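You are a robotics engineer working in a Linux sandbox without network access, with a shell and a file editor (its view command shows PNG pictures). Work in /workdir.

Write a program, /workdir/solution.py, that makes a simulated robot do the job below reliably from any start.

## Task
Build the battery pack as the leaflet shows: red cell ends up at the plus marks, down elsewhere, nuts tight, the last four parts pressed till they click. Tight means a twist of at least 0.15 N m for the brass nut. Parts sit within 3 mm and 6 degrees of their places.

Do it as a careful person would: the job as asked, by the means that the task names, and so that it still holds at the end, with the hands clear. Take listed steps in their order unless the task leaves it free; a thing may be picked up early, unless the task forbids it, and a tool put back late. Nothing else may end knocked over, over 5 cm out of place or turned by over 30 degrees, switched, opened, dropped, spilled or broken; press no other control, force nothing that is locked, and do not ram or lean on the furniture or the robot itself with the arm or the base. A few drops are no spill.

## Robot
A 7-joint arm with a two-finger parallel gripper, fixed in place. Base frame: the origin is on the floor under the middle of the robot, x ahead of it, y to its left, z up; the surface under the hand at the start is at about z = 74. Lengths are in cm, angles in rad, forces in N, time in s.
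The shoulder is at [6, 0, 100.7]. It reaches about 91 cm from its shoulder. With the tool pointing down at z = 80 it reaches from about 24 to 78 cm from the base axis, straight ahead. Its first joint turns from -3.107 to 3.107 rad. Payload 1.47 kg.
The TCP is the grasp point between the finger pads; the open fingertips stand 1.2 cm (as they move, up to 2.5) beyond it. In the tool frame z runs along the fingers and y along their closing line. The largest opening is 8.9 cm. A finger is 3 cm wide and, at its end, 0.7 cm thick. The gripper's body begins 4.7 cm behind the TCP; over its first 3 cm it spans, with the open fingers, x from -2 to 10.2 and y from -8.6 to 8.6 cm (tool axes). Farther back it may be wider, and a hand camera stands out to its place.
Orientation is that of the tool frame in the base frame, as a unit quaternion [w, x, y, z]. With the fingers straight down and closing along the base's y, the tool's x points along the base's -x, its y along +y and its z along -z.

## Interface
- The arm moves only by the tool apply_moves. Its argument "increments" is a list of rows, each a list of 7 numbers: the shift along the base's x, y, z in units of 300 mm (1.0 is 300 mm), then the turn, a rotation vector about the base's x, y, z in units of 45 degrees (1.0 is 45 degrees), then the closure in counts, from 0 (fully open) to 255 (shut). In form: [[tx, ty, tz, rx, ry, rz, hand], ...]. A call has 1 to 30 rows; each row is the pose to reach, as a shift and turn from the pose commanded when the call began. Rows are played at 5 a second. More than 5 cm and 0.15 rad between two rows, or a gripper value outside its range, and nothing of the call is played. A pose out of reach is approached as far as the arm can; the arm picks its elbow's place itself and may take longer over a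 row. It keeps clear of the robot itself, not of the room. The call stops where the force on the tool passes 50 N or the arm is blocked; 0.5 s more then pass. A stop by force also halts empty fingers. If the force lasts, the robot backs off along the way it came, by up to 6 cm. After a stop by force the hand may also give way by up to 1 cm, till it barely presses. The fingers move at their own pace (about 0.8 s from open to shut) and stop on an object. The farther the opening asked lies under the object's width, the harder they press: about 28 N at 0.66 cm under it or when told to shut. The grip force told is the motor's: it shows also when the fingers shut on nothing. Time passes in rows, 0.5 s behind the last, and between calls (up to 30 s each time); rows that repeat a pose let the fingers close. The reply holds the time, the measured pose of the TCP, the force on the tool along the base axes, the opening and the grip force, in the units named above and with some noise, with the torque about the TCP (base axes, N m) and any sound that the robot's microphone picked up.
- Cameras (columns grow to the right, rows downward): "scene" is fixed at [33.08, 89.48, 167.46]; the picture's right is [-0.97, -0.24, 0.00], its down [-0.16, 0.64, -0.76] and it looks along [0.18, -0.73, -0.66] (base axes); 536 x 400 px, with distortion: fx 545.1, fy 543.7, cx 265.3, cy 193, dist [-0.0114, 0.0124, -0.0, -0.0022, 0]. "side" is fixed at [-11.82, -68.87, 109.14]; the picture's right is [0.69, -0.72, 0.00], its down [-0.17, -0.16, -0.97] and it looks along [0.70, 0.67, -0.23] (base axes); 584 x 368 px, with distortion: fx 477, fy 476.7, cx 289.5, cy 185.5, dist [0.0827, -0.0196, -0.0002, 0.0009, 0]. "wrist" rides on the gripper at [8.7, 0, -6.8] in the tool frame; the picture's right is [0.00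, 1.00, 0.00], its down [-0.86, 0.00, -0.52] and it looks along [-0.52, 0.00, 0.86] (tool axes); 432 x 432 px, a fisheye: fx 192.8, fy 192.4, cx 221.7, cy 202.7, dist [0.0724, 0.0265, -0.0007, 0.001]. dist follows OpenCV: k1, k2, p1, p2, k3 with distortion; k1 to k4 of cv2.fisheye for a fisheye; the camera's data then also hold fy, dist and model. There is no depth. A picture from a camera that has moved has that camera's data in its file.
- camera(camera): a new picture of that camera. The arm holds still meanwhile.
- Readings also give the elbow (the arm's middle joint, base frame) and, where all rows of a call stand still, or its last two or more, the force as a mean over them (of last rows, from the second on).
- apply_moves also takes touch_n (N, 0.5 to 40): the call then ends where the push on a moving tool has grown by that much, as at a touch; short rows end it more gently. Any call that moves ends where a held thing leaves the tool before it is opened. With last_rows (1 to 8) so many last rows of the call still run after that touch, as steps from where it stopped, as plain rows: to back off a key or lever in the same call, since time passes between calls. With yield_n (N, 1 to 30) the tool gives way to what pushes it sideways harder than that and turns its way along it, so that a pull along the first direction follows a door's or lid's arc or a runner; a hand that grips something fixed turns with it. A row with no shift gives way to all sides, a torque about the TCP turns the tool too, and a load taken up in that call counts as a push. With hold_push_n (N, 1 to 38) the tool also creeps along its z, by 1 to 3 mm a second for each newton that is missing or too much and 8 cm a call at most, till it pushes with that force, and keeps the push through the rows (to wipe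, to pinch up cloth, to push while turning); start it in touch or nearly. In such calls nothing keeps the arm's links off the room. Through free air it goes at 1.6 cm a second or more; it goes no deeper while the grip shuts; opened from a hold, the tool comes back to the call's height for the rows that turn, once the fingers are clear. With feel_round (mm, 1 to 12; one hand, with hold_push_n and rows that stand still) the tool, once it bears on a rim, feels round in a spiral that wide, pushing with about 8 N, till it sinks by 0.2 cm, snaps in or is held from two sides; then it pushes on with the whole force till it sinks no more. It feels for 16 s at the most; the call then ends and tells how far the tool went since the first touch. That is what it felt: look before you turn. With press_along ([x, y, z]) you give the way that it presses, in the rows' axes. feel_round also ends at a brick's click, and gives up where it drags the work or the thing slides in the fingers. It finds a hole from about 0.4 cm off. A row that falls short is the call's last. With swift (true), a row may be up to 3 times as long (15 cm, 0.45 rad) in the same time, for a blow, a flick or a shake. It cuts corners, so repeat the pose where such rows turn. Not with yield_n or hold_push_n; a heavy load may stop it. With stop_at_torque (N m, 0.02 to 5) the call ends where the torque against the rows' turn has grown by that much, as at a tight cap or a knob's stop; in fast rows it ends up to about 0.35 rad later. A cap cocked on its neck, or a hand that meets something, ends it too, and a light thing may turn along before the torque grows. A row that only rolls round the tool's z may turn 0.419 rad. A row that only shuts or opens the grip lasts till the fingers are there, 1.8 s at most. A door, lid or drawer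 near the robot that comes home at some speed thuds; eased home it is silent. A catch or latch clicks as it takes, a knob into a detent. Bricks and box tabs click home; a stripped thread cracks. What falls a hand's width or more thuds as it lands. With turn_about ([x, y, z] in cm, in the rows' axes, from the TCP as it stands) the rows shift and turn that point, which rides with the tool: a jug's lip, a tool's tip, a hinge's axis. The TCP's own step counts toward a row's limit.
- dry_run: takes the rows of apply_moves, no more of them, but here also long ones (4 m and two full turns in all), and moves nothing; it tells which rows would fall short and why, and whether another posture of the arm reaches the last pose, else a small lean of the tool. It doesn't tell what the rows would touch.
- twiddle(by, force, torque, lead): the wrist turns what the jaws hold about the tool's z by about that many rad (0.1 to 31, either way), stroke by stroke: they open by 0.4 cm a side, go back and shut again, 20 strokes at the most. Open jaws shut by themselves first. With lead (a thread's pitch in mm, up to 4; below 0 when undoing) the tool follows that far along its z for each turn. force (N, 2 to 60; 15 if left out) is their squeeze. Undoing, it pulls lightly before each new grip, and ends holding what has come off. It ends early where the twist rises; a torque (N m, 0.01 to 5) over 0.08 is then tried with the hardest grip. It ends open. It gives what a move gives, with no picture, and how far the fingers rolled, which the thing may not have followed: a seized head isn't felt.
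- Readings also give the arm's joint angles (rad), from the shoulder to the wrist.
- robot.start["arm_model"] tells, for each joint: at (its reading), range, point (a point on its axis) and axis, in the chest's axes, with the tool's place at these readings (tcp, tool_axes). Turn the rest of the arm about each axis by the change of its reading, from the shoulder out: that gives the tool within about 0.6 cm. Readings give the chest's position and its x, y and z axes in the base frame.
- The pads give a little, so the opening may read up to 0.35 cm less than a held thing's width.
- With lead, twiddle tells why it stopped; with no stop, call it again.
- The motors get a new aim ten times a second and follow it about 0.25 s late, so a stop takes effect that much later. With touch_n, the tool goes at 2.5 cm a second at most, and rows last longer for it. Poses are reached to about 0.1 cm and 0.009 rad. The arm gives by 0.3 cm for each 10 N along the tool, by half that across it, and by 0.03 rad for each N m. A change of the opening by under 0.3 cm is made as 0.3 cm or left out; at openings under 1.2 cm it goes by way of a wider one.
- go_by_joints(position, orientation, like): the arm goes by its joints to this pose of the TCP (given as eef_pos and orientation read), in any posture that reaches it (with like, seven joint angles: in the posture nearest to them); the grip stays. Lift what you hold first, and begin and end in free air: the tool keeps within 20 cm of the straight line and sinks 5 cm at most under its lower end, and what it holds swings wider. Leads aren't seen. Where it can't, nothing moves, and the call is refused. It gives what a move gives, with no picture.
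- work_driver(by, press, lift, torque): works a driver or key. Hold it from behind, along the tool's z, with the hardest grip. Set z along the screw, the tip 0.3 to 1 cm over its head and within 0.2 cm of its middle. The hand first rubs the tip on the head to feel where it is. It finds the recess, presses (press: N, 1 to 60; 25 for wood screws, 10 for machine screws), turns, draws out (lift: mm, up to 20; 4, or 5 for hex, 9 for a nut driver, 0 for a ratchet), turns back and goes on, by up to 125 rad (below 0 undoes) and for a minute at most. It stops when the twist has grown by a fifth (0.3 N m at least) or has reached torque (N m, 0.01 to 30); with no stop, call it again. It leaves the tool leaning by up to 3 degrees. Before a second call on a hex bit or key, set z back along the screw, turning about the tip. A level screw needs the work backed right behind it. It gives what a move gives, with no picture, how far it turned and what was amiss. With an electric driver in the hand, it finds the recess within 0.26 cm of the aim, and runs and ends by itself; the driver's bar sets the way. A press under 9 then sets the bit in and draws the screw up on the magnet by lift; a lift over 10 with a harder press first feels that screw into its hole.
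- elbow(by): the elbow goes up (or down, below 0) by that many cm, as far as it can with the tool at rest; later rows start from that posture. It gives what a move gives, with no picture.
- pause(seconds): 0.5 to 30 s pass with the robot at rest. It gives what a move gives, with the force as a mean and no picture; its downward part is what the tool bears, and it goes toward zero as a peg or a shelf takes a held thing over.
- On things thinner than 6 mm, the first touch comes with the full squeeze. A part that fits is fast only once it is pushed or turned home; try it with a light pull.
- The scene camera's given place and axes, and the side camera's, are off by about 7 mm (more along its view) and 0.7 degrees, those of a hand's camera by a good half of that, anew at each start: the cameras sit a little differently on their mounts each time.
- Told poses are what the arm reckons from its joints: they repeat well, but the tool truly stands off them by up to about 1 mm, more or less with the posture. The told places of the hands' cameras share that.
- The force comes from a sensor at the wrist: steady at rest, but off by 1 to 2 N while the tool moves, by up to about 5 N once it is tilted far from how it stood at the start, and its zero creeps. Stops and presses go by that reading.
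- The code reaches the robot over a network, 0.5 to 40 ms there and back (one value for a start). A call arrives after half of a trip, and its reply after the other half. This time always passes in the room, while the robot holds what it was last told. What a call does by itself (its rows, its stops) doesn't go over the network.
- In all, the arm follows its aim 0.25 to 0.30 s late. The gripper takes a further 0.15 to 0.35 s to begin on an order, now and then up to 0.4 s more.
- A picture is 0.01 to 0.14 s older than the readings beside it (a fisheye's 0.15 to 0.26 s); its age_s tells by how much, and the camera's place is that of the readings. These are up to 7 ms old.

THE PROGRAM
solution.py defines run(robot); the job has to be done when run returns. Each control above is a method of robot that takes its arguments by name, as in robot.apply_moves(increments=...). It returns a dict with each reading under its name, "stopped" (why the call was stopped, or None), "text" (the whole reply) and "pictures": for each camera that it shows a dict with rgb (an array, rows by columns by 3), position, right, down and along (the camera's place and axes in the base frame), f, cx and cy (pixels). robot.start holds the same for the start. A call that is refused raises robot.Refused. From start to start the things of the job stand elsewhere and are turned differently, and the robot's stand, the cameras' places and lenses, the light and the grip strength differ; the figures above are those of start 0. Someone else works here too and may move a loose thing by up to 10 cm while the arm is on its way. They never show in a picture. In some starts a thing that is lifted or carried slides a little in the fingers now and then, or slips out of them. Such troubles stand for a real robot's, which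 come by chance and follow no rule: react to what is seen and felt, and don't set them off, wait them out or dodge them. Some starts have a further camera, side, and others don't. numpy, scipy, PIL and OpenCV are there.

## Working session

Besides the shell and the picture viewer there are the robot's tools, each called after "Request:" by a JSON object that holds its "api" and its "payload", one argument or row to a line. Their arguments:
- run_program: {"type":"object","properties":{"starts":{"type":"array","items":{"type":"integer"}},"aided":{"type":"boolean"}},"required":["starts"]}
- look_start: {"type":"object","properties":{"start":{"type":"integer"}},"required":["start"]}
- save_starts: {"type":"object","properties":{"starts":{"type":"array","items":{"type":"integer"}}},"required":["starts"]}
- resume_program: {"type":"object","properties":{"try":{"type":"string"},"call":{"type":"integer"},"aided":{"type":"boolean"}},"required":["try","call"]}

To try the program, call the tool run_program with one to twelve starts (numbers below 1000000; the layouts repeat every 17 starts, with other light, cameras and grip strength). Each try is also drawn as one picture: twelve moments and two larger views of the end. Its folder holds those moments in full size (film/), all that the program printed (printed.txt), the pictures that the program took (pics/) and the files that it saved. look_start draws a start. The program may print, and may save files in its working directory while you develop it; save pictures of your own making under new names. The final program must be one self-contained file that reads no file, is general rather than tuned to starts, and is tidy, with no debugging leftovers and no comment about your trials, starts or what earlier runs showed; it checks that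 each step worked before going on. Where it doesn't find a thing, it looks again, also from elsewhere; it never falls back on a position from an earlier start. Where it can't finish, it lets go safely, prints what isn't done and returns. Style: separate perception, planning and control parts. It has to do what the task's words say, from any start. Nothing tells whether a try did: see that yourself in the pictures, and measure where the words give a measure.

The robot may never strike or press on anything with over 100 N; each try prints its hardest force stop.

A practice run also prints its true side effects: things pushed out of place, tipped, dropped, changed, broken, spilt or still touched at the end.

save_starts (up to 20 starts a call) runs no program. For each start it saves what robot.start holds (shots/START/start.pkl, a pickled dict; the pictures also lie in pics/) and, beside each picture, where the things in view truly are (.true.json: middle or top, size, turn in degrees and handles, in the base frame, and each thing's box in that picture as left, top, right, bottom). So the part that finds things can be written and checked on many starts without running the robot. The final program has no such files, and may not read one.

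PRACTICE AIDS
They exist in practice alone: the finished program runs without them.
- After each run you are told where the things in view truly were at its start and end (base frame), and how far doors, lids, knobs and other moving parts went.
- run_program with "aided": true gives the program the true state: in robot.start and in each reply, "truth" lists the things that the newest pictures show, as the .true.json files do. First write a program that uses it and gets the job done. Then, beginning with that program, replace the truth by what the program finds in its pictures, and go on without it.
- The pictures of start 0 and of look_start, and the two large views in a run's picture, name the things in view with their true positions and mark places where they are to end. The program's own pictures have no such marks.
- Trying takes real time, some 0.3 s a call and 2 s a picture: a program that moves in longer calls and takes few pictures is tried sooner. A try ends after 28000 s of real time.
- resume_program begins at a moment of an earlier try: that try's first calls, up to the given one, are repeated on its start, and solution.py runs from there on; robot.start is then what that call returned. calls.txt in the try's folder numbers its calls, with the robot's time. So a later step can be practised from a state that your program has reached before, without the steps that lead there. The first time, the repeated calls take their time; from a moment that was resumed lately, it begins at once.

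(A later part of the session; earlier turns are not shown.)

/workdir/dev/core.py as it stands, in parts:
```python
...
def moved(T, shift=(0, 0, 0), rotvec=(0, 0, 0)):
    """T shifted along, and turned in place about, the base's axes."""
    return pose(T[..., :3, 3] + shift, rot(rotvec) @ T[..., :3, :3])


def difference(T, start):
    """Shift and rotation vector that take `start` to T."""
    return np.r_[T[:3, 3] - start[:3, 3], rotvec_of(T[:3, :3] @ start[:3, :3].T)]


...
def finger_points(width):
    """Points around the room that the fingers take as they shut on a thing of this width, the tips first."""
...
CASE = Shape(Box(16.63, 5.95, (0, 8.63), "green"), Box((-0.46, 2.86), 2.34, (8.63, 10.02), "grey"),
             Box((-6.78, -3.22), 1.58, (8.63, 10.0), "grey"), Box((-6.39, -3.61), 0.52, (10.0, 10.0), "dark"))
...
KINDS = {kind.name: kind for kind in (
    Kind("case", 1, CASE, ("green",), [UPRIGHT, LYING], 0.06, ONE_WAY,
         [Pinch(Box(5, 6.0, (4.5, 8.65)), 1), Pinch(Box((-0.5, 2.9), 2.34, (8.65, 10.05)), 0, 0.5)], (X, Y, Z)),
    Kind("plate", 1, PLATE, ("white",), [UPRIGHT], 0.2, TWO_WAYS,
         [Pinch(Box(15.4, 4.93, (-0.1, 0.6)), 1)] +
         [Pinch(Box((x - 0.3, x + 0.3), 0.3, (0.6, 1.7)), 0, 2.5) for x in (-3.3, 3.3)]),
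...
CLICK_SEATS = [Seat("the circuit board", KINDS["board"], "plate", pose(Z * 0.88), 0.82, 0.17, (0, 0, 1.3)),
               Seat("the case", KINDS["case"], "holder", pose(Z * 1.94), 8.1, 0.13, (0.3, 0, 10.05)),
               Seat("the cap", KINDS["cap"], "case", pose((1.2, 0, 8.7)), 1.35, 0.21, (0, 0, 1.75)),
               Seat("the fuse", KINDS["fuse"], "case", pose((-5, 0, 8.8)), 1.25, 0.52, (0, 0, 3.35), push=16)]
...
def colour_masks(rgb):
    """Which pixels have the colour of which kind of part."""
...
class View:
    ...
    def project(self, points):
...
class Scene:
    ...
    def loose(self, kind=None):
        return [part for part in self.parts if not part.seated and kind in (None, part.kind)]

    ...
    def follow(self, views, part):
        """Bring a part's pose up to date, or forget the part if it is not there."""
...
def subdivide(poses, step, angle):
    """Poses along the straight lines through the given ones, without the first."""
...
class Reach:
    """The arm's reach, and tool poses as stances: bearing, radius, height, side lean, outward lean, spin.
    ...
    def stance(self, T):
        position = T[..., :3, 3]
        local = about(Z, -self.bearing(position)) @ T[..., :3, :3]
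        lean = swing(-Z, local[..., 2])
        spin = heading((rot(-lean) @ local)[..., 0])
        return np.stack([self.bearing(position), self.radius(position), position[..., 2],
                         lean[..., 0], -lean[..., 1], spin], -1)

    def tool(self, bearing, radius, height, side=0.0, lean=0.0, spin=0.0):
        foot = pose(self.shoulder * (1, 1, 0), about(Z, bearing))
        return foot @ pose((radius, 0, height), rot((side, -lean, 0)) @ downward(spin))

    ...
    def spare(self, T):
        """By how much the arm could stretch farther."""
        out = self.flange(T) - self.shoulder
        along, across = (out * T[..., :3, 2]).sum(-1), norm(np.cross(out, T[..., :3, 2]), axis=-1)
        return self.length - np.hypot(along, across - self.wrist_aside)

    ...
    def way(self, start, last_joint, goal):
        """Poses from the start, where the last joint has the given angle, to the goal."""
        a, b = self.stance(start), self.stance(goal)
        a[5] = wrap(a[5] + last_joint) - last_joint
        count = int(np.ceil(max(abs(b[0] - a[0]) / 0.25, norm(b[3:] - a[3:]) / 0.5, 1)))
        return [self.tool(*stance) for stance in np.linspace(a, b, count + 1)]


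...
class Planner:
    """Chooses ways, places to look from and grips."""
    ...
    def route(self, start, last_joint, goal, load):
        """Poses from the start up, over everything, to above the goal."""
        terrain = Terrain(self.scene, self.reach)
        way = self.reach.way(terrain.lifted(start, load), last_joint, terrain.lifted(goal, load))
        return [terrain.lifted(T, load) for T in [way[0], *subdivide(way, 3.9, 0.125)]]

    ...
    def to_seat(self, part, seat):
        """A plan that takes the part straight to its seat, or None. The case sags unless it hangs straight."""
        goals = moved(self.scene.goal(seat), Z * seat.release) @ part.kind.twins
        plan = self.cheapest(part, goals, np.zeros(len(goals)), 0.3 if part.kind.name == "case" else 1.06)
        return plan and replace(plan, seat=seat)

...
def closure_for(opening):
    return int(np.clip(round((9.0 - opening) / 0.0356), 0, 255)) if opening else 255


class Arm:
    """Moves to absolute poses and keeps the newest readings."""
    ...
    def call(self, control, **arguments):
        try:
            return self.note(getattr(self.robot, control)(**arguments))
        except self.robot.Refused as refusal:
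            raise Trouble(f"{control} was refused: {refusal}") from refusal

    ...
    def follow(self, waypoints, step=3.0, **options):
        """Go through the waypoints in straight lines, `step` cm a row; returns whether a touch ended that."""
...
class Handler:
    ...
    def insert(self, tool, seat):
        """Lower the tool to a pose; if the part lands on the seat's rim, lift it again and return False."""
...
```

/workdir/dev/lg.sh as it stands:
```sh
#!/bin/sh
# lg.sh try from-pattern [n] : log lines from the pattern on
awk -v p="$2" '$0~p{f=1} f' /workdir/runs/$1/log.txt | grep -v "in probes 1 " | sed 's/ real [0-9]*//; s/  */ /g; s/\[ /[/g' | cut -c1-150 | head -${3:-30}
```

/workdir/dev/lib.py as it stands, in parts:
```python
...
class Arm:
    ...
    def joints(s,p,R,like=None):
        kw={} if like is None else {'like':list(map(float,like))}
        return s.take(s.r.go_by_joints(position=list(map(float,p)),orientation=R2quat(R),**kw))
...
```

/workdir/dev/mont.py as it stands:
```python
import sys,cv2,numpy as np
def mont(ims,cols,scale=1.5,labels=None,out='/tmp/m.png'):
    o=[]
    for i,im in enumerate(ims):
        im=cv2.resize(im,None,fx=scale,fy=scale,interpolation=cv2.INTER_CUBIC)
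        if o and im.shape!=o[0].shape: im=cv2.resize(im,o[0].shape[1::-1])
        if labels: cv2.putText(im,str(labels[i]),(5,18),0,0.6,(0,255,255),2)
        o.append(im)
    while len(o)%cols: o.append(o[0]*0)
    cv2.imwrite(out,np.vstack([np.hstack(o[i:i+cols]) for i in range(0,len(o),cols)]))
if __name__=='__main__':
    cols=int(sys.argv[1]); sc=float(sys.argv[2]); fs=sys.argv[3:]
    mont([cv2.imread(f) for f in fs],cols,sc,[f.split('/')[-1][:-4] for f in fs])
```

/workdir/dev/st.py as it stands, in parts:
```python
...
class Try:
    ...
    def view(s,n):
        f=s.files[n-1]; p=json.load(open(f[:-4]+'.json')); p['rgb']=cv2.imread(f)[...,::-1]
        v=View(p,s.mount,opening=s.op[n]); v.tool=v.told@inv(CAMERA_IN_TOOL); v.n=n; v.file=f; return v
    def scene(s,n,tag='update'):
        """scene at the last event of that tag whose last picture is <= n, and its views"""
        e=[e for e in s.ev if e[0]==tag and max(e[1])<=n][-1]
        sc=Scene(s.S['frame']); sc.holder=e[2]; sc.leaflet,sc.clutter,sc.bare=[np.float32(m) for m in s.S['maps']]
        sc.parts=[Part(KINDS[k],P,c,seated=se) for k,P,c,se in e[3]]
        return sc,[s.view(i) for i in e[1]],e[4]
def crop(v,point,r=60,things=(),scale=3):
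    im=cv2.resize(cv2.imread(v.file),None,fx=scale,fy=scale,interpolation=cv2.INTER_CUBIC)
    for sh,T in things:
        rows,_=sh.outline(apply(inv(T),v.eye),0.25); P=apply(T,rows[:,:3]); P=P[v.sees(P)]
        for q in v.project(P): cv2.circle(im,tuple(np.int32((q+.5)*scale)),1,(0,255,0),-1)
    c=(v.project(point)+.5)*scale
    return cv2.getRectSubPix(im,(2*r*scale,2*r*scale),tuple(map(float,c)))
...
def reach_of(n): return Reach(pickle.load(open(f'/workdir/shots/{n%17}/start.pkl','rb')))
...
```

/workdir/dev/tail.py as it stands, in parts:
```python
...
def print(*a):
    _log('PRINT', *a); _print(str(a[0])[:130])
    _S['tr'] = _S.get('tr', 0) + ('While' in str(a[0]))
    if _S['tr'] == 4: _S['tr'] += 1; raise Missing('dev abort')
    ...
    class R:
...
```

Request:
{"api": "run_program", "payload": {
  "starts": [34,35,38,40,45,47,48,49],
  "aided": true
}}

```text
start 34: the program ran to its end; ended at 2099 s after 980 calls; force stops 0; side effects: none; picture: runs/031_start34/film.png
truly, at the start (base frame, cm): battery cell middle [45.0, 12.5, 77.2], turned 169.0 degrees; battery cell middle [61.7, 12.3, 77.8], turned 90.0 degrees; battery cell middle [72.6, 8.0, 77.2], turned 136.0 degrees; battery cell middle [61.7, 16.7, 77.8], turned 90.0 degrees; battery cell middle [70.5, 16.7, 77.8], turned 90.0 degrees; battery cell middle [80.8, 14.1, 77.2], turned -18.0 degrees; battery cell middle [74.9, 16.7, 77.8], turned 90.0 degrees; battery cell middle [57.3, 12.3, 77.8], turned 90.0 degrees; battery cell middle [70.5, 12.3, 77.8], turned 90.0 degrees; battery cell middle [55.6, 23.6, 77.2], turned -17.0 degrees; contact plate middle [48.2, -31.1, 74.8], turned 111.0 degrees; brass nut middle [82.6, 7.6, 74.7], turned -63.0 degrees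; brass nut middle [80.5, -2.8, 74.7], turned 158.0 degrees; circuit board middle [86.9, -32.0, 75.9], turned 121.0 degrees; pack case middle [45.9, -4.3, 77.0], turned -174.0 degrees; blade fuse middle [49.8, 11.7, 74.4], turned -70.0 degrees
truly, at the end (base frame, cm): battery cell middle [61.3, -2.3, 78.5], turned 168.0 degrees; battery cell middle [63.9, -4.7, 78.5], turned 35.0 degrees; battery cell middle [63.9, -2.3, 78.5], turned 78.0 degrees; battery cell middle [61.3, -4.6, 78.5], turned 66.0 degrees; battery cell middle [63.9, -11.7, 78.5], turned -12.0 degrees; battery cell middle [61.3, -7.0, 78.5], turned 5.0 degrees; battery cell middle [61.3, -9.3, 78.5], turned 101.0 degrees; battery cell middle [63.9, -7.0, 78.5], turned -12.0 degrees; battery cell middle [63.9, -9.3, 78.5], turned 35.0 degrees; battery cell middle [61.3, -11.7, 78.5], turned -113.0 degrees; contact plate middle [62.6, -7.0, 82.6], turned 90.0 degrees; brass nut middle [62.6, -13.6, 83.1], turned -17.0 degrees; brass nut middle [62.6, -0.4, 83.1], turned 139.0 degrees; circuit board middle [62.6, -7.0, 83.3], turned 90.0 degrees; pack case middle [62.6, -7.0, 81.0], turned -90.0 degrees; blade fuse middle [62.6, -2.1, 86.4], turned 90.0 degrees
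While placing the fuse: the fuse has moved
The battery pack is built.

start 35: the program ran to its end; ended at 2105 s after 1032 calls; force stops 0; side effects: none; picture: runs/031_start35/film.png
truly, at the start (base frame, cm): battery cell middle [38.4, -31.9, 77.2], turned -127.0 degrees; battery cell middle [32.3, -51.7, 77.8], turned 0.0 degrees; battery cell middle [32.3, -56.1, 77.8], turned 0.0 degrees; battery cell middle [36.7, -51.7, 77.8], turned 0.0 degrees; battery cell middle [48.6, -55.3, 77.2], turned -51.0 degrees; battery cell middle [31.7, -69.6, 77.2], turned -123.0 degrees; battery cell middle [36.7, -64.9, 77.8], turned 0.0 degrees; battery cell middle [25.3, -42.4, 77.2], turned 1.0 degrees; battery cell middle [32.3, -60.5, 77.8], turned 0.0 degrees; battery cell middle [45.1, -62.4, 77.2], turned -141.0 degrees; contact plate middle [-13.9, -43.4, 74.8], turned 119.0 degrees; brass nut middle [24.3, -67.1, 74.7], turned -69.0 degrees; brass nut middle [25.6, -58.0, 74.7], turned -32.0 degrees; circuit board middle [-2.7, -69.5, 75.2], turned 169.0 degrees; pack case middle [7.2, -39.3, 77.0], turned 1.0 degrees; blade fuse middle [26.9, -36.3, 74.4], turned -61.0 degrees
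truly, at the end (base frame, cm): battery cell middle [17.6, -51.3, 78.5], turned -160.0 degrees; battery cell middle [15.3, -53.9, 78.5], turned 56.0 degrees; battery cell middle [13.0, -53.9, 78.5], turned 69.0 degrees; battery cell middle [15.3, -51.3, 78.5], turned -20.0 degrees; battery cell middle [8.3, -51.4, 78.5], turned -143.0 degrees; battery cell middle [8.3, -53.9, 78.5], turned -83.0 degrees; battery cell middle [10.6, -51.4, 78.5], turned 13.0 degrees; battery cell middle [17.7, -53.9, 78.5], turned -75.0 degrees; battery cell middle [10.6, -53.9, 78.5], turned 63.0 degrees; battery cell middle [13.0, -51.3, 78.5], turned -138.0 degrees; contact plate middle [12.9, -52.7, 82.6], turned 180.0 degrees; brass nut middle [6.4, -52.6, 83.1], turned -54.0 degrees; brass nut middle [19.6, -52.6, 83.1], turned -96.0 degrees; circuit board middle [12.9, -52.7, 83.3], turned 180.0 degrees; pack case middle [13.0, -52.6, 81.0], turned -180.0 degrees; blade fuse middle [18.0, -52.6, 86.4], turned 0.0 degrees
While placing the case: the case has moved
The battery pack is built.

start 38: the program ran to its end; ended at 1967 s after 924 calls; force stops 0; side effects: none; picture: runs/031_start38/film.png
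truly, at the start (base frame, cm): battery cell middle [38.9, 35.4, 77.2], turned 83.0 degrees; battery cell middle [59.0, 30.2, 77.8], turned 90.0 degrees; battery cell middle [63.4, 30.2, 77.8], turned 90.0 degrees; battery cell middle [58.9, 34.6, 77.8], turned 90.0 degrees; battery cell middle [59.3, 43.5, 77.2], turned 53.0 degrees; battery cell middle [72.2, 30.2, 77.8], turned 90.0 degrees; battery cell middle [72.1, 34.6, 77.8], turned 90.0 degrees; battery cell middle [37.3, 19.5, 77.2], turned -90.0 degrees; battery cell middle [67.8, 30.2, 77.8], turned 90.0 degrees; battery cell middle [63.3, 34.6, 77.8], turned 90.0 degrees; contact plate middle [71.6, -0.7, 76.1], turned 172.0 degrees; brass nut middle [70.1, 24.4, 74.7], turned 137.0 degrees; brass nut middle [72.2, 18.7, 74.7], turned 96.0 degrees; circuit board middle [71.5, 17.0, 75.8], turned -1.0 degrees; pack case middle [50.9, -19.2, 77.0], turned 40.0 degrees; blade fuse middle [47.0, 18.9, 74.4], turned -117.0 degrees
truly, at the end (base frame, cm): battery cell middle [56.3, 13.0, 78.5], turned 46.0 degrees; battery cell middle [58.9, 15.4, 78.5], turned 145.0 degrees; battery cell middle [58.9, 17.7, 78.5], turned -9.0 degrees; battery cell middle [56.3, 15.4, 78.5], turned 73.0 degrees; battery cell middle [56.3, 8.3, 78.5], turned -51.0 degrees; battery cell middle [56.3, 17.7, 78.5], turned 70.0 degrees; battery cell middle [56.3, 10.7, 78.5], turned 97.0 degrees; battery cell middle [58.9, 13.0, 78.5], turned -35.0 degrees; battery cell middle [58.9, 10.7, 78.5], turned 151.0 degrees; battery cell middle [58.9, 8.3, 78.5], turned 139.0 degrees; contact plate middle [57.6, 13.0, 82.6], turned -91.0 degrees; brass nut middle [57.6, 6.4, 83.1], turned 136.0 degrees; circuit board middle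 [57.6, 13.0, 83.3], turned -90.0 degrees; pack case middle [57.6, 13.0, 81.0], turned -90.0 degrees; blade fuse middle [47.0, 18.9, 74.4], turned -117.0 degrees; terminal guard middle [72.3, 3.6, 74.9], turned -90.0 degrees
While placing the case: the case cannot be gripped
While placing the case: the case cannot be gripped
While placing the case: the case cannot be gripped
While placing the case: the case cannot be gripped
Stopped: dev abort. Not done: clicking in the case, clicking in the cap, clicking in the fuse.

start 40: the program ran to its end; ended at 2137 s after 1037 calls; force stops 0; side effects: none; picture: runs/031_start40/film.png
truly, at the start (base frame, cm): battery cell middle [38.1, 7.3, 77.2], turned -162.0 degrees; battery cell middle [57.6, 12.5, 77.8], turned 94.0 degrees; battery cell middle [63.7, 9.6, 77.2], turned 88.0 degrees; battery cell middle [57.2, 16.9, 77.8], turned 94.0 degrees; battery cell middle [77.9, 23.8, 77.2], turned -147.0 degrees; battery cell middle [70.7, 13.5, 77.8], turned 94.0 degrees; battery cell middle [70.4, 17.9, 77.8], turned 94.0 degrees; battery cell middle [37.4, -4.6, 77.2], turned 104.0 degrees; battery cell middle [66.4, 13.2, 77.8], turned 94.0 degrees; battery cell middle [61.1, 20.5, 77.2], turned -7.0 degrees; contact plate middle [69.7, -23.4, 75.7], turned 145.0 degrees; brass nut middle [66.1, 4.8, 74.7], turned 52.0 degrees; brass nut middle [65.1, -0.7, 74.7], turned 104.0 degrees; circuit board middle [72.1, -11.8, 76.1], turned 173.0 degrees; pack case middle [39.9, -23.5, 77.0], turned -102.0 degrees; blade fuse middle [43.9, -0.5, 74.4], turned -127.0 degrees
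truly, at the end (base frame, cm): battery cell middle [58.9, -11.6, 78.5], turned -115.0 degrees; battery cell middle [58.9, -4.6, 78.5], turned 35.0 degrees; battery cell middle [58.9, -2.2, 78.5], turned 17.0 degrees; battery cell middle [56.3, -4.6, 78.5], turned 70.0 degrees; battery cell middle [56.3, -11.6, 78.5], turned -37.0 degrees; battery cell middle [56.3, -2.3, 78.5], turned 95.0 degrees; battery cell middle [56.3, -9.3, 78.5], turned 62.0 degrees; battery cell middle [58.9, -6.9, 78.5], turned 28.0 degrees; battery cell middle [58.9, -9.3, 78.5], turned -10.0 degrees; battery cell middle [56.3, -7.0, 78.5], turned -37.0 degrees; contact plate middle [57.6, -7.0, 82.6], turned 90.0 degrees; brass nut middle [57.6, -13.6, 83.1], turned -14.0 degrees; brass nut middle [57.6, -0.4, 83.1], turned 33.0 degrees; circuit board middle [57.6, -7.0, 83.3], turned 91.0 degrees; pack case middle [57.6, -7.0, 81.0], turned -90.0 degrees; blade fuse middle [57.6, -2.0, 86.4], turned 90.0 degrees
While placing the case: stopped in row 4: the held thing left the tool; the commanded pose is now the measured one
The battery pack is built.

start 45: the program ran to its end; ended at 2080 s after 989 calls; force stops 0; side effects: none; picture: runs/031_start45/film.png
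truly, at the start (base frame, cm): battery cell middle [44.5, 12.1, 77.2], turned -24.0 degrees; battery cell middle [56.7, 12.3, 77.8], turned 90.0 degrees; battery cell middle [61.1, 12.3, 77.8], turned 90.0 degrees; battery cell middle [56.7, 16.7, 77.8], turned 90.0 degrees; battery cell middle [55.0, 25.3, 77.2], turned -46.0 degrees; battery cell middle [78.9, -1.9, 77.2], turned -14.0 degrees; battery cell middle [69.9, 16.7, 77.8], turned 90.0 degrees; battery cell middle [44.9, 4.2, 77.2], turned -45.0 degrees; battery cell middle [65.5, 12.3, 77.8], turned 90.0 degrees; battery cell middle [59.4, 26.7, 77.2], turned -163.0 degrees; contact plate middle [63.8, -37.2, 76.2], turned 47.0 degrees; brass nut middle [70.9, 6.3, 74.7], turned -40.0 degrees; brass nut middle [64.3, 0.8, 74.7], turned -154.0 degrees; circuit board middle [73.1, -15.8, 74.6], turned -10.0 degrees; pack case middle [43.2, -25.0, 77.0], turned -137.0 degrees; blade fuse middle [68.3, 24.7, 74.4], turned -172.0 degrees
truly, at the end (base frame, cm): battery cell middle [56.3, -2.2, 78.5], turned -18.0 degrees; battery cell middle [58.9, -4.6, 78.5], turned 28.0 degrees; battery cell middle [58.9, -6.9, 78.5], turned -13.0 degrees; battery cell middle [56.3, -4.6, 78.5], turned 77.0 degrees; battery cell middle [56.3, -6.9, 78.5], turned -87.0 degrees; battery cell middle [58.9, -11.7, 78.5], turned 41.0 degrees; battery cell middle [56.3, -9.3, 78.5], turned 76.0 degrees; battery cell middle [58.9, -2.3, 78.5], turned -123.0 degrees; battery cell middle [58.9, -9.3, 78.5], turned -13.0 degrees; battery cell middle [56.3, -11.7, 78.5], turned 106.0 degrees; contact plate middle [57.6, -6.9, 82.6], turned 89.0 degrees; brass nut middle [57.6, -13.6, 83.1], turned 0.0 degrees; circuit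 board middle [57.6, -6.9, 83.3], turned -91.0 degrees; pack case middle [57.6, -7.0, 81.0], turned -90.0 degrees; blade fuse middle [48.4, 25.9, 74.4], turned 113.0 degrees; terminal guard middle [57.6, -8.2, 85.5], turned 90.0 degrees
While placing the case: stopped in row 4: the held thing left the tool; the commanded pose is now the measured one
While placing the fuse: the arm fell short of its aim
While placing the fuse: the arm fell short of its aim
While placing the fuse: the arm fell short of its aim
Stopped: dev abort. Not done: clicking in the fuse.

start 47: the program ran to its end; ended at 1980 s after 954 calls; force stops 0; side effects: none; picture: runs/031_start47/film.png
truly, at the start (base frame, cm): battery cell middle [34.2, 30.8, 77.2], turned -72.0 degrees; battery cell middle [56.7, 32.3, 77.8], turned 90.0 degrees; battery cell middle [48.8, 23.1, 77.2], turned 118.0 degrees; battery cell middle [56.7, 36.7, 77.8], turned 90.0 degrees; battery cell middle [50.9, 45.9, 77.2], turned -28.0 degrees; battery cell middle [78.1, 22.6, 77.2], turned 95.0 degrees; battery cell middle [69.9, 36.7, 77.8], turned 90.0 degrees; battery cell middle [39.6, 20.6, 77.2], turned -51.0 degrees; battery cell middle [65.5, 32.3, 77.8], turned 90.0 degrees; battery cell middle [57.4, 41.5, 77.2], turned 64.0 degrees; contact plate middle [63.5, -16.2, 76.0], turned -126.0 degrees; brass nut middle [64.4, 11.6, 74.7], turned -105.0 degrees; brass nut middle [66.2, 24.3, 74.7], turned -1.0 degrees; circuit board middle [75.5, -1.7, 75.0], turned -21.0 degrees; pack case middle [43.7, 1.3, 77.0], turned 97.0 degrees; blade fuse middle [44.5, -17.1, 74.4], turned 137.0 degrees
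truly, at the end (base frame, cm): battery cell middle [56.3, 13.0, 78.5], turned -102.0 degrees; battery cell middle [58.8, 15.4, 78.5], turned 146.0 degrees; battery cell middle [58.9, 17.7, 78.5], turned 35.0 degrees; battery cell middle [56.3, 15.4, 78.5], turned 72.0 degrees; battery cell middle [56.3, 8.3, 78.5], turned -126.0 degrees; battery cell middle [58.9, 8.3, 78.5], turned 135.0 degrees; battery cell middle [56.3, 10.7, 78.5], turned 96.0 degrees; battery cell middle [58.9, 13.1, 78.5], turned 13.0 degrees; battery cell middle [58.9, 10.7, 78.5], turned 153.0 degrees; battery cell middle [56.3, 17.7, 78.5], turned 3.0 degrees; contact plate middle [57.6, 13.0, 82.6], turned -90.0 degrees; brass nut middle [57.6, 19.6, 83.1], turned -124.0 degrees; brass nut middle [57.6, 6.4, 83.1], turned -78.0 degrees; circuit board middle [57.6, 13.0, 83.3], turned 89.0 degrees; pack case middle [57.6, 13.0, 81.0], turned -90.0 degrees; blade fuse middle [57.6, 18.0, 86.4], turned 90.0 degrees
The battery pack is built.

start 48: the program ran to its end; ended at 678 s after 381 calls; force stops 0; side effects: none; picture: runs/031_start48/film.png
truly, at the start (base frame, cm): battery cell middle [40.4, 20.6, 77.2], turned 85.0 degrees; battery cell middle [56.7, 27.3, 77.8], turned 90.0 degrees; battery cell middle [48.3, 17.7, 77.2], turned -21.0 degrees; battery cell middle [56.7, 31.7, 77.8], turned 90.0 degrees; battery cell middle [57.4, 37.4, 77.2], turned 18.0 degrees; battery cell middle [75.9, 21.0, 77.2], turned -11.0 degrees; battery cell middle [69.9, 31.7, 77.8], turned 90.0 degrees; battery cell middle [52.1, 21.6, 77.2], turned 164.0 degrees; battery cell middle [65.5, 27.3, 77.8], turned 90.0 degrees; battery cell middle [61.1, 31.7,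 77.8], turned 90.0 degrees; contact plate middle [66.6, -12.8, 76.4], turned -98.0 degrees; brass nut middle [67.4, 18.6, 74.7], turned 68.0 degrees; brass nut middle [74.9, 4.8, 74.7], turned -46.0 degrees; circuit board middle [66.4, 5.6, 76.3], turned -16.0 degrees; pack case middle [45.9, -9.3, 77.0], turned -88.0 degrees; blade fuse middle [45.5, 11.5, 74.4], turned 31.0 degrees
truly, at the end (base frame, cm): battery cell middle [58.9, 3.3, 78.5], turned 117.0 degrees; battery cell middle [58.9, 10.4, 78.5], turned 161.0 degrees; battery cell middle [58.9, 12.8, 78.5], turned -102.0 degrees; battery cell middle [56.3, 10.4, 78.5], turned 73.0 degrees; battery cell middle [57.4, 37.4, 77.2], turned 18.0 degrees; battery cell middle [56.3, 12.8, 78.5], turned -6.0 degrees; battery cell middle [69.8, 31.7, 77.8], turned 90.0 degrees; battery cell middle [58.9, 8.0, 78.5], turned -123.0 degrees; battery cell middle [58.9, 5.7, 78.5], turned 145.0 degrees; battery cell middle [56.3, 8.0, 78.5], turned 145.0 degrees; contact plate middle [66.6, -12.8, 76.4], turned -98.0 degrees; brass nut middle [67.4, 18.6, 74.7], turned 68.0 degrees; brass nut middle [74.9, 4.8, 74.7], turned -46.0 degrees; circuit board middle [66.4, 5.6, 76.3], turned -16.0 degrees; pack case middle [45.9, -9.3, 77.0], turned -88.0 degrees; blade fuse middle [45.5, 11.5, 74.4], turned 31.0 degrees
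While placing cell 4 of the front row: the arm fell short of its aim
While placing cell 4 of the front row: the arm fell short of its aim
While placing cell 4 of the front row: the arm fell short of its aim
While placing cell 4 of the front row: the arm fell short of its aim
Stopped: dev abort. Not done: placing cell 4 of the front row, placing cell 5 of the front row, placing the contact plate, screwin

start 49: the program ran to its end; ended at 2068 s after 1046 calls; force stops 0; side effects: none; picture: runs/031_start49/film.png
truly, at the start (base frame, cm): battery cell middle [47.8, 39.5, 77.2], turned -97.0 degrees; battery cell middle [61.7, 27.3, 77.8], turned 90.0 degrees; battery cell middle [67.9, 22.9, 77.2], turned 62.0 degrees; battery cell middle [61.7, 31.7, 77.8], turned 90.0 degrees; battery cell middle [57.0, 40.3, 77.2], turned -119.0 degrees; battery cell middle [80.3, 14.1, 77.2], turned -64.0 degrees; battery cell middle [74.9, 31.7, 77.8], turned 90.0 degrees; battery cell middle [53.1, 19.0, 77.2], turned 55.0 degrees; battery cell middle [70.5, 27.3, 77.8], turned 90.0 degrees; battery cell middle [66.1, 35.1, 77.2], turned -54.0 degrees; contact plate middle [73.8, -11.6, 75.4], turned 135.0 degrees; brass nut middle [73.7, 21.9, 74.7], turned -34.0 degrees; brass nut middle [75.9, 12.0, 74.7], turned 118.0 degrees; circuit board middle [76.6, -26.6, 75.8], turned 135.0 degrees; pack case middle [45.5, -15.9, 77.0], turned 58.0 degrees; blade fuse middle [50.8, 9.3, 74.4], turned 81.0 degrees
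truly, at the end (base frame, cm): battery cell middle [61.3, 3.4, 78.5], turned 160.0 degrees; battery cell middle [63.8, 10.4, 78.5], turned 147.0 degrees; battery cell middle [63.9, 8.1, 78.5], turned 123.0 degrees; battery cell middle [61.3, 10.4, 78.5], turned 74.0 degrees; battery cell middle [61.3, 8.0, 78.5], turned -151.0 degrees; battery cell middle [63.9, 3.4, 78.5], turned -17.0 degrees; battery cell middle [61.3, 5.7, 78.5], turned 91.0 degrees; battery cell middle [63.8, 12.8, 78.5], turned -32.0 degrees; battery cell middle [63.9, 5.7, 78.5], turned 159.0 degrees; battery cell middle [61.2, 12.8, 78.5], turned -62.0 degrees; contact plate middle [62.6, 8.1, 82.6], turned -90.0 degrees; brass nut middle [62.6, 1.5, 83.1], turned -3.0 degrees; brass nut middle [62.6, 14.7, 83.1], turned 22.0 degrees; circuit board middle [62.6, 8.1, 83.3], turned -89.0 degrees; pack case middle [62.6, 8.1, 81.0], turned -90.0 degrees; blade fuse middle [62.6, 13.1, 86.4], turned 90.0 degrees
The battery pack is built.
```

```bash
cd /workdir; echo == 38; sh dev/lg.sh 031_start38 "transfer case" 14;  echo == 45; sh dev/lg.sh 031_start45 "STAGE case" 12; sh dev/lg.sh 031_start45 "seen fuse" 12; echo == 48; tail -14 runs/031_start48/log.txt | cut -c1-150; echo == 40;  sh dev/lg.sh 031_start40 "STAGE case" 12
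```

```text
== 38
1746 #185 transfer case c0.5 w6.0 tilt 0/0 to [57.54 12.91 76.01]
1798 #190 seen case [57.52 12.91 81. ] t1 err[-0.08 -0.09 -0.1 ] dt1 s0.66
1814 #190 EVENT snap None [57.6 12.66 88.44] [0.8 -2. 18.9] 0.0
1816 #190 press True
1832 #193 seen case [57.5 12.94 79.46] t179 err[-0.1 -0.06 -1.54] dt179 s0.60
1847 #196 seen case [57.52 12.92 79.46] t179 err[-0.08 -0.08 -1.54] dt179 s0.59
1847 #196 PRINT While placing the case: the case cannot be gripped
1869 #199 seen case [57.52 12.94 79.46] t179 err[-0.08 -0.06 -1.54] dt179 s0.59
1884 #202 seen case [57.52 12.93 79.46] t179 err[-0.08 -0.07 -1.54] dt179 s0.59
1884 #202 PRINT While placing the case: the case cannot be gripped
1905 #205 seen case [57.51 12.93 79.47] t179 err[-0.09 -0.07 -1.53] dt179 s0.62
1919 #208 seen case [57.53 12.93 79.47] t179 err[-0.07 -0.07 -1.53] dt179 s0.59
1919 #208 PRINT While placing the case: the case cannot be gripped
1941 #211 seen case [57.53 12.95 79.46] t179 err[-0.07 -0.05 -1.54] dt179 s0.62
== 45
1546 #155 STAGE case c1.9 w3.4 tilt 0/0 to [44.84 -38.03 76.99]
1598 #160 seen case [41.36 -34.53 76.99] t90 err[0.06 -0.03 -0.01] dt0 s0.96
1612 #163 seen case [41.35 -34.52 76.99] t90 err[0.05 -0.02 -0.01] dt0 s0.92
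1612 #163 STAGE case c3.3 w3.4 tilt 53/37 to [41.78 -34.98 74.01]
1633 #164 EVENT None stopped in row 4: the held thing left the tool; the commanded pose is now the measured one [35.85 -30.62 89.74] [-0.8 -0.8 -1.2] 
1635 #164 PRINT While placing the case: stopped in row 4: the held thing left the tool; the commanded pose is now the measured one
1652 #167 NEW case [41.3 -35.3 76.99] t90 err[0. -0.1 -0.01] dt-0 s0.87
1667 #170 seen case [41.33 -35.27 76.99] t90 err[0.03 -0.07 -0.01] dt0 s0.91
1667 #170 STAGE case c3.3 w3.4 tilt 53/37 to [41.38 -35.38 74.01]
1720 #175 seen case [41.29 -35.46 79.03] t0 err[0.09 -0.06 0.03] dt0 s0.85
1735 #178 seen case [41.28 -35.48 79.03] t0 err[0.08 -0.08 0.03] dt0 s0.83
1735 #178 transfer case c0.4 w6.0 tilt 0/0 to [57.7 -6.95 76.09]
1929 #200 seen fuse [68.39 24.78 74.45] t90 err[0.09 0.08 0.05] dt0 s0.92
1929 #200 STAGE fuse c1.3 w2.9 tilt 0/0 to [47. 25.26 74.44]
1986 #205 seen fuse [48.53 26.03 74.45] t90 err[0.13 0.13 0.05] dt0 s0.82
1999 #208 seen fuse [48.52 26.03 74.45] t90 err[0.12 0.13 0.05] dt0 s0.84
1999 #208 transfer fuse c3.4 w2.9 tilt 38/53 to [57.64 -1.91 85.28]
2006 #208 PRINT While placing the fuse: the arm fell short of its aim
2036 #214 seen fuse [48.52 26.02 74.45] t90 err[0.12 0.12 0.05] dt0 s0.83
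2036 #214 transfer fuse c3.4 w2.9 tilt 38/52 to [57.64 -1.91 85.28]
2042 #214 PRINT While placing the fuse: the arm fell short of its aim
2073 #220 seen fuse [48.54 26. 74.45] t90 err[0.14 0.1 0.05] dt0 s0.84
2073 #220 transfer fuse c3.4 w2.9 tilt 38/52 to [57.64 -1.91 85.28]
2079 #220 PRINT While placing the fuse: the arm fell short of its aim
== 48
 547 #76   seen cell [56.23 10.3  78.56] t180 err[ 0.03 -0.1   0.06] dt-0 s0.70
 563 #79   seen cell [61.08 31.64 77.83] t1 err[ 0.08 -0.06  0.03] dt1 s0.85
 563 #79 transfer cell c1.1 w1.8 tilt 1/0 to [56.23  7.96 79.64] real 543
 592 #81   in probes 1  [ 0.   -0.03 -0.06] [-0.4 -0.2  0.6]
 609 #84   seen cell [56.3   7.94 78.47] t0 err[-0.   -0.06 -0.03] dt0 s0.77
 616 #85 PRINT While placing cell 4 of the front row: the arm fell short of its aim
 631 #88   seen cell [69.86 31.62 77.86] t180 err[ 0.06 -0.08  0.06] dt-0 s0.65
 637 #89 PRINT While placing cell 4 of the front row: the arm fell short of its aim
 653 #92   seen cell [69.87 31.61 77.88] t180 err[ 0.07 -0.09  0.08] dt-0 s0.66
 658 #93 PRINT While placing cell 4 of the front row: the arm fell short of its aim
 673 #96   seen cell [69.86 31.63 77.88] t180 err[ 0.06 -0.07  0.08] dt-0 s0.66
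 678 #97 PRINT While placing cell 4 of the front row: the arm fell short of its aim
 678 #97 PRINT Stopped: dev abort. Not done: placing cell 4 of the front row, placing cell 5 of the front row, placing the contact plate, screwing on 
 678 #97 END real 607
== 40
1579 #157 STAGE case c1.9 w3.4 tilt 0/0 to [47.79 -34.62 76.95]
1600 #158 EVENT None stopped in row 4: the held thing left the tool; the commanded pose is now the measured one [34.36 -23.69 89.99] [-0.4 -1. -2. ] 0
1602 #158 PRINT While placing the case: stopped in row 4: the held thing left the tool; the commanded pose is now the measured one
1618 #161 NEW case [39.98 -23.53 76.95] t90 err[-0.02 -0.03 -0.05] dt-0 s0.93
1633 #164 seen case [39.96 -23.54 76.95] t90 err[-0.04 -0.04 -0.05] dt0 s0.88
1633 #164 STAGE case c1.9 w3.4 tilt 0/0 to [47.79 -34.62 76.95]
1685 #169 seen case [44.34 -31.1 76.95] t90 err[-0.06 0. -0.05] dt0 s0.88
1700 #172 seen case [44.34 -31.08 76.95] t90 err[-0.06 0.02 -0.05] dt0 s0.90
1700 #172 STAGE case c3.3 w3.4 tilt 53/38 to [44.73 -31.57 73.98]
1728 #174 hand d[-0.06 -0.01 0.15 0. 0. -0. ] t0 err[-0.07 0.04 -0.02] dt0 w 3.41
1754 #177 seen case [44.59 -31.5 78.99] t0 err[-0.01 -0. -0.01] dt0 s0.70
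1767 #180 seen case [44.58 -31.52 78.99] t0 err[-0.02 -0.02 -0.01] dt0 s0.66
```

```bash
cd /workdir && cat > /tmp/a.py <<'E'
import sys; sys.path.insert(0,'/workdir/dev')
from st import *
t=Try('031_start48'); R=reach_of(48)
for n in (82,83,84,85,86,87,88,89): v=t.view(n); print(n,t.calls[n-1],R.stance(v.tool),R.spare(v.tool).round(1))
t=Try('031_start45'); R=reach_of(45); print(t.calls[207])
for n in (208,209): v=t.view(n); print(n,t.calls[n-1],R.stance(v.tool),R.spare(v.tool).round(1))
sc=t.scene(208,'after')[0]; P=Planner(sc,R); p=sc.loose(KINDS['fuse'])[0]; pl=P.to_seat(p,CLICK_SEATS[3]); print(R.stance(pl.pick),R.spare(pl.pick))
v=t.view(208); w=P.route(v.tool,-R.stance(v.tool)[5],moved(pl.pick,2.5*Z),finger_points(2.9)); print(len(w)); print(np.array([np.r_[R.stance(T),R.spare(T)] for T in w[::4]+w[-1:]]))
t=Try('031_start38'); sc,V,_=t.scene(190,'after'); c=[p for p in sc.parts if p.kind.name=='case'][0]; ims=[];ms=[]
for n in (191,192,193):
    v=t.view(n); ims.append(crop(v,c.middle+2*Z,120,[(CASE,c.pose)],2)); M=colour_masks(v.image*v.mount.gain)
    m=np.dstack([M[k]*255 for k in ('grey','green','wood')]).astype(np.uint8); ms.append(cv2.resize(cv2.getRectSubPix(m,(240,240),tuple(map(float,v.project(c.middle+2*Z)))),(480,480)))
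mont(ims+ms,3,.7)
E
python /tmp/a.py; sed -n 326,334p runs/031_start48/calls.txt
```

```text
82 331 [ 0.16 50.86 87.95 -0.   -0.    2.  ] 20.0
83 334 [ 0.16 50.88 87.94 -0.   -0.    0.  ] 19.9
84 337 [ 0.16 50.91 87.94 -0.   -0.   -2.  ] 19.9
85 340 [ 0.46 70.13 88.   -0.01  0.08 -2.  ] 3.4
86 344 [ 0.45 69.1  88.08 -0.    0.08 -2.  ] 4.2
87 347 [ 0.45 69.05 87.92 -0.    0.08 -0.  ] 4.4
88 350 [ 0.45 69.17 88.13 -0.    0.08  2.  ] 4.2
89 353 [ 0.46 70.18 87.99 -0.    0.08  2.  ] 3.2
945
208 945 [ 0.55 49.87 90.56 -0.    0.   -2.  ] 20.3
209 951 [ 0.54 51.41 90.53 -0.    0.   -2.  ] 18.8
[ 0.54 51.53 77.04  0.09 -0.65 -0.14] 4.475182215083834
17
[[ 0.55 49.87 90.56 -0.    0.   -2.   20.26]
 [ 0.55 50.29 90.88  0.02 -0.16 -1.53 15.58]
 [ 0.55 50.7  91.3   0.04 -0.32 -1.07 10.99]
 [ 0.55 51.12 91.36  0.07 -0.49 -0.6   6.71]
 [ 0.54 51.53 90.84  0.09 -0.65 -0.14  2.81]
 [ 0.54 51.53 90.84  0.09 -0.65 -0.14  2.81]]
326 591.5 s apply_moves
327 592.9 s apply_moves
328 594.1 s apply_moves
329 596.1 s apply_moves
330 597.1 s pause
331 597.1 s camera
332 602.0 s apply_moves
333 603.0 s pause
334 603.0 s camera
```

View /tmp/m.png

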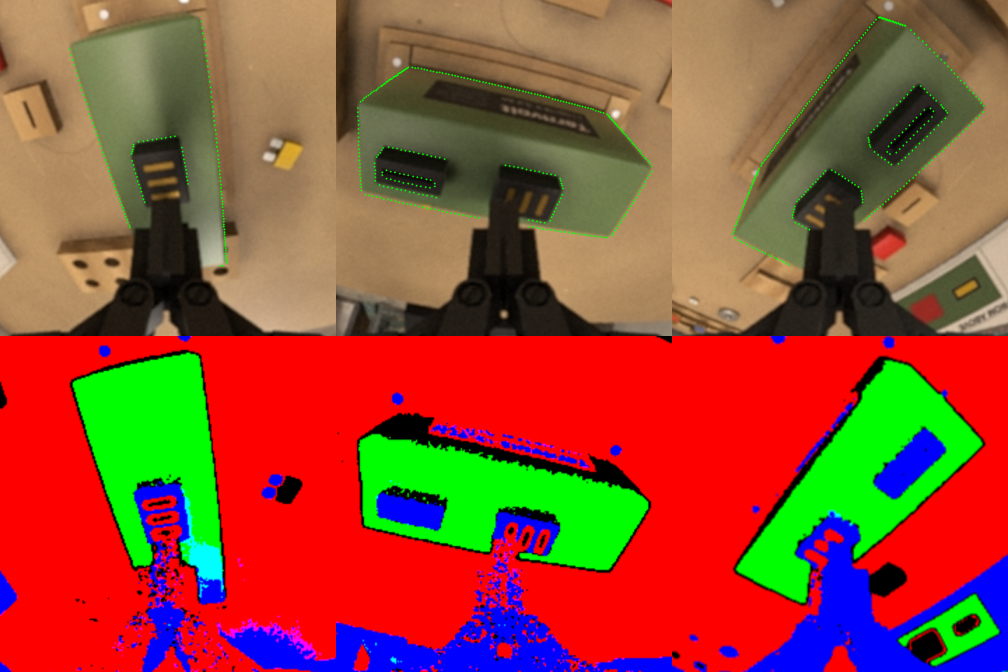

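```bash
cd /workdir && cat dev/core.py > solution.py && cat >> solution.py <<'E'

def run(robot):
    np.set_printoptions(precision=2, suppress=True)
    arm = Arm(robot); arm.closure = closure_for(arm.opening)
    print(list(robot.start))
    st = dict(robot.start)
    R = Reach(st); print(R.shoulder, R.length)
    def say(t): print(t, R.stance(arm.tool), 'spare %.1f' % R.spare(arm.tool), arm.joints)
    def dry(T):
        rows = [difference(P, arm.tool) for P in subdivide([arm.tool, T], 4, .13)]
        r = robot.dry_run(increments=[[*(c[:3] / 30).tolist(), *(c[3:] / (np.pi / 4)).tolist(), arm.closure] for c in rows]); print(r['text'][:400])
    say('start'); s = R.stance(arm.tool)
    dry(R.tool(s[0], 70.3, 88, 0, .08, -1.5))
    r = arm.call('apply_moves', increments=[[0.01, 0.005, 0, 0, 0, 0.1 * i, arm.closure] for i in (1, 2, 3)]); print(r['text'][:600]); say('after')
    for st in ([.54, 49.87, 90.56, 0, 0, -2], [.54, 51.53, 90.84, .09, -.65, -.14]):
        dry(R.tool(*st))
        try: arm.follow(R.way(arm.tool, arm.joints[6], R.tool(*st)), 4)
        except Trouble as t: print(t)
        say('went')
E
```

```text
(no output)
```

Request:
{"api": "resume_program", "payload": {
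  "try": "031_start48",
  "call": 340
}}

```text
start 48: the program ran to its end; ended at 620 s after 6 calls; force stops 0; side effects: none; picture: runs/032_start48/film.png
truly, at the start (base frame, cm): battery cell middle [40.4, 20.6, 77.2], turned 85.0 degrees; battery cell middle [56.7, 27.3, 77.8], turned 90.0 degrees; battery cell middle [48.3, 17.7, 77.2], turned -21.0 degrees; battery cell middle [56.7, 31.7, 77.8], turned 90.0 degrees; battery cell middle [57.4, 37.4, 77.2], turned 18.0 degrees; battery cell middle [75.9, 21.0, 77.2], turned -11.0 degrees; battery cell middle [69.9, 31.7, 77.8], turned 90.0 degrees; battery cell middle [52.1, 21.6, 77.2], turned 164.0 degrees; battery cell middle [65.5, 27.3, 77.8], turned 90.0 degrees; battery cell middle [61.1, 31.7, 77.8], turned 90.0 degrees; contact plate middle [66.6, -12.8, 76.4], turned -98.0 degrees; brass nut middle [67.4, 18.6, 74.7], turned 68.0 degrees; brass nut middle [74.9, 4.8, 74.7], turned -46.0 degrees; circuit board middle [66.4, 5.6, 76.3], turned -16.0 degrees; pack case middle [45.9, -9.3, 77.0], turned -88.0 degrees; blade fuse middle [45.5, 11.5, 74.4], turned 31.0 degrees
truly, at the end (base frame, cm): battery cell middle [58.9, 3.3, 78.5], turned 117.0 degrees; battery cell middle [58.9, 10.4, 78.5], turned 161.0 degrees; battery cell middle [58.9, 12.8, 78.5], turned -102.0 degrees; battery cell middle [56.3, 10.4, 78.5], turned 73.0 degrees; battery cell middle [57.4, 37.4, 77.2], turned 18.0 degrees; battery cell middle [56.3, 12.8, 78.5], turned -6.0 degrees; battery cell middle [69.8, 31.7, 77.8], turned 90.0 degrees; battery cell middle [58.9, 8.0, 78.5], turned -123.0 degrees; battery cell middle [58.9, 5.7, 78.5], turned 145.0 degrees; battery cell middle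 [56.3, 8.0, 78.5], turned 145.0 degrees; contact plate middle [66.6, -12.8, 76.4], turned -98.0 degrees; brass nut middle [67.4, 18.6, 74.7], turned 68.0 degrees; brass nut middle [74.9, 4.8, 74.7], turned -46.0 degrees; circuit board middle [66.4, 5.6, 76.3], turned -16.0 degrees; pack case middle [45.9, -9.3, 77.0], turned -88.0 degrees; blade fuse middle [45.5, 11.5, 74.4], turned 31.0 degrees
['stopped', 'text', 'time_s', 'eef_pos', 'orientation', 'contact_force', 'ft_torque', 'gripper_width', 'grasp_force', 'joint angles', 'elbow', 'chest position', 'chest axes', 'taken', 'pictures', 'arm_model']
[  5.99  -0.02 100.7 ] 64.88853673310814
start [ 0.46 70.17 88.01 -0.    0.08 -2.  ] spare 3.3 [ 3.06 -1.27 -1.75  0.98 -1.26  1.52  2.42]
every row is in reach
time_s: 614.4
eef_pos: [69.28, 30.84, 88.03]
orientation: [-0.041, 0.791, -0.61, 0.01]
contact_force: [0.0, -0.2, 1.1]
ft_torque: [0.04, 0.02, -0.02]
gripper_width: 2.93
grasp_force: 0.0
joint angles: [3.06, -1.349, -1.604, 0.939, -1.388, 1.59, 2.176]
elbow: [34.98, 2.91, 107.01]
joints allow a turn about the tool's z of: [0.873, -5.236]
chest position: [-0.01, -0.02, 100.7]
chest axes: [[1.0, 0.0, 0.0], [0.0, 1.0, 0.0], [0.0, 0.0, 1.0]]
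after [ 0.45 70.41 88.03  0.02  0.08 -1.77] spare 3.0 [ 3.06 -1.35 -1.6   0.94 -1.39  1.59  2.18]
every row is in reach
went [ 0.54 49.84 90.51 -0.    0.   -1.99] spare 20.3 [ 2.48 -1.24 -1.4   1.93 -1.21  1.61  2.76]
would fall short: row 15 (row 15: joint 1 at its end (1 is at the shoulder); short by 0.2 cm and 0.122 rad; another posture of the arm reaches the last pose)
the arm fell short of its aim
went [ 0.54 51.51 90.86  0.09 -0.61 -0.26] spare 3.7 [ 3.06 -1.25 -1.68  1.01 -0.89  2.17  0.78]
```

```bash
cd /workdir; cat dev/core.py > solution.py && cat >> solution.py <<'E'

def run(robot):
    np.set_printoptions(precision=2, suppress=True)
    arm = Arm(robot); arm.closure = closure_for(arm.opening)
    R = Reach(robot.start)
    def say(t): print(t, R.stance(arm.tool), arm.joints)
    def go(*st):
        try: arm.follow(R.way(arm.tool, arm.joints[6], R.tool(*st)), 4)
        except Trouble as t: print(t)
    def joints():
        s = R.stance(arm.tool); q = Rotation.from_matrix(arm.tool[:3, :3]).as_quat()
        r = arm.call('go_by_joints', position=arm.tool[:3, 3].tolist(), orientation=np.roll(q, 1).tolist(), like=[s[0], 0.3, 0, 1.6, 0, 1.3, -s[5]]); say('joints %.1f %s' % (r['time_s'], r['stopped']))
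    go(.3, 50, 104); say('up'); joints()
    for k in range(3):
        for st in ([.7, 40, 88], [0, 51, 88], [0.1, 68, 88], [.6, 68, 88]): go(*st)
        say('loop')
    r = arm.call('elbow', by=20); say('elbow %.1f %s' % (r['time_s'], r['stopped']))
    r = arm.call('elbow', by=20); say('elbow %.1f %s' % (r['time_s'], r['stopped']))
    go(.7, 40, 88); go(-.5, 40, 88); go(0, 51, 88); say('in')
    r = arm.call('elbow', by=20); say('elbow %.1f %s' % (r['time_s'], r['stopped']))
    go(0, 51, 98); joints()
E
```

```text
(no output)
```

Request:
{"api": "resume_program", "payload": {
  "try": "031_start48",
  "call": 340
}}

```text
start 48: the program ran to its end; ended at 664 s after 22 calls; force stops 0; side effects: none; picture: runs/033_start48/film.png
truly, at the start (base frame, cm): battery cell middle [40.4, 20.6, 77.2], turned 85.0 degrees; battery cell middle [56.7, 27.3, 77.8], turned 90.0 degrees; battery cell middle [48.3, 17.7, 77.2], turned -21.0 degrees; battery cell middle [56.7, 31.7, 77.8], turned 90.0 degrees; battery cell middle [57.4, 37.4, 77.2], turned 18.0 degrees; battery cell middle [75.9, 21.0, 77.2], turned -11.0 degrees; battery cell middle [69.9, 31.7, 77.8], turned 90.0 degrees; battery cell middle [52.1, 21.6, 77.2], turned 164.0 degrees; battery cell middle [65.5, 27.3, 77.8], turned 90.0 degrees; battery cell middle [61.1, 31.7, 77.8], turned 90.0 degrees; contact plate middle [66.6, -12.8, 76.4], turned -98.0 degrees; brass nut middle [67.4, 18.6, 74.7], turned 68.0 degrees; brass nut middle [74.9, 4.8, 74.7], turned -46.0 degrees; circuit board middle [66.4, 5.6, 76.3], turned -16.0 degrees; pack case middle [45.9, -9.3, 77.0], turned -88.0 degrees; blade fuse middle [45.5, 11.5, 74.4], turned 31.0 degrees
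truly, at the end (base frame, cm): battery cell middle [58.9, 3.3, 78.5], turned 117.0 degrees; battery cell middle [58.9, 10.4, 78.5], turned 161.0 degrees; battery cell middle [58.9, 12.8, 78.5], turned -102.0 degrees; battery cell middle [56.3, 10.4, 78.5], turned 73.0 degrees; battery cell middle [57.4, 37.4, 77.2], turned 18.0 degrees; battery cell middle [56.3, 12.8, 78.5], turned -6.0 degrees; battery cell middle [69.8, 31.7, 77.8], turned 90.0 degrees; battery cell middle [58.9, 8.0, 78.5], turned -123.0 degrees; battery cell middle [58.9, 5.7, 78.5], turned 145.0 degrees; battery cell middle [56.3, 8.0, 78.5], turned 145.0 degrees; contact plate middle [66.6, -12.8, 76.4], turned -98.0 degrees; brass nut middle [67.4, 18.6, 74.7], turned 68.0 degrees; brass nut middle [74.9, 4.8, 74.7], turned -46.0 degrees; circuit board middle [66.4, 5.6, 76.3], turned -16.0 degrees; pack case middle [45.9, -9.3, 77.0], turned -88.0 degrees; blade fuse middle [45.5, 11.5, 74.4], turned 31.0 degrees
up [  0.3   49.99 104.02  -0.    -0.    -0.  ] [ 2.34 -1.13 -1.19  1.65 -1.07  1.88  0.72]
joints 619.6 None [  0.3   49.99 103.97  -0.    -0.     0.  ] [ 0.64  0.08 -0.36  1.75  0.02  1.33 -0.02]
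loop [ 0.6  67.94 88.12 -0.    0.    0.  ] [ 0.72  0.85 -0.21  1.05  0.17  1.25 -0.07]
loop [ 0.6  67.95 88.03 -0.    0.   -0.  ] [ 0.74  0.85 -0.26  1.06  0.2   1.25 -0.09]
loop [ 0.6  68.   88.01 -0.    0.    0.01] [ 0.79  0.87 -0.35  1.04  0.28  1.27 -0.13]
elbow 650.2 None [ 0.6  68.01 88.05  0.    0.    0.01] [ 0.79  0.87 -0.35  1.04  0.28  1.27 -0.13]
elbow 651.1 None [ 0.6  68.01 88.04  0.    0.    0.01] [ 0.79  0.87 -0.35  1.04  0.28  1.27 -0.13]
in [ 0.   51.   88.05 -0.01  0.    0.  ] [ 0.69  0.3  -0.74  2.01  0.24  0.92 -0.17]
elbow 661.2 None [ 0.   50.99 88.08 -0.01  0.    0.  ] [ 0.28  0.24 -0.29  2.02  0.08  0.9  -0.06]
joints 663.6 None [ 0.   50.98 97.92 -0.   -0.   -0.  ] [ 0.02  0.12 -0.02  1.85  0.    1.16  0.  ]
```

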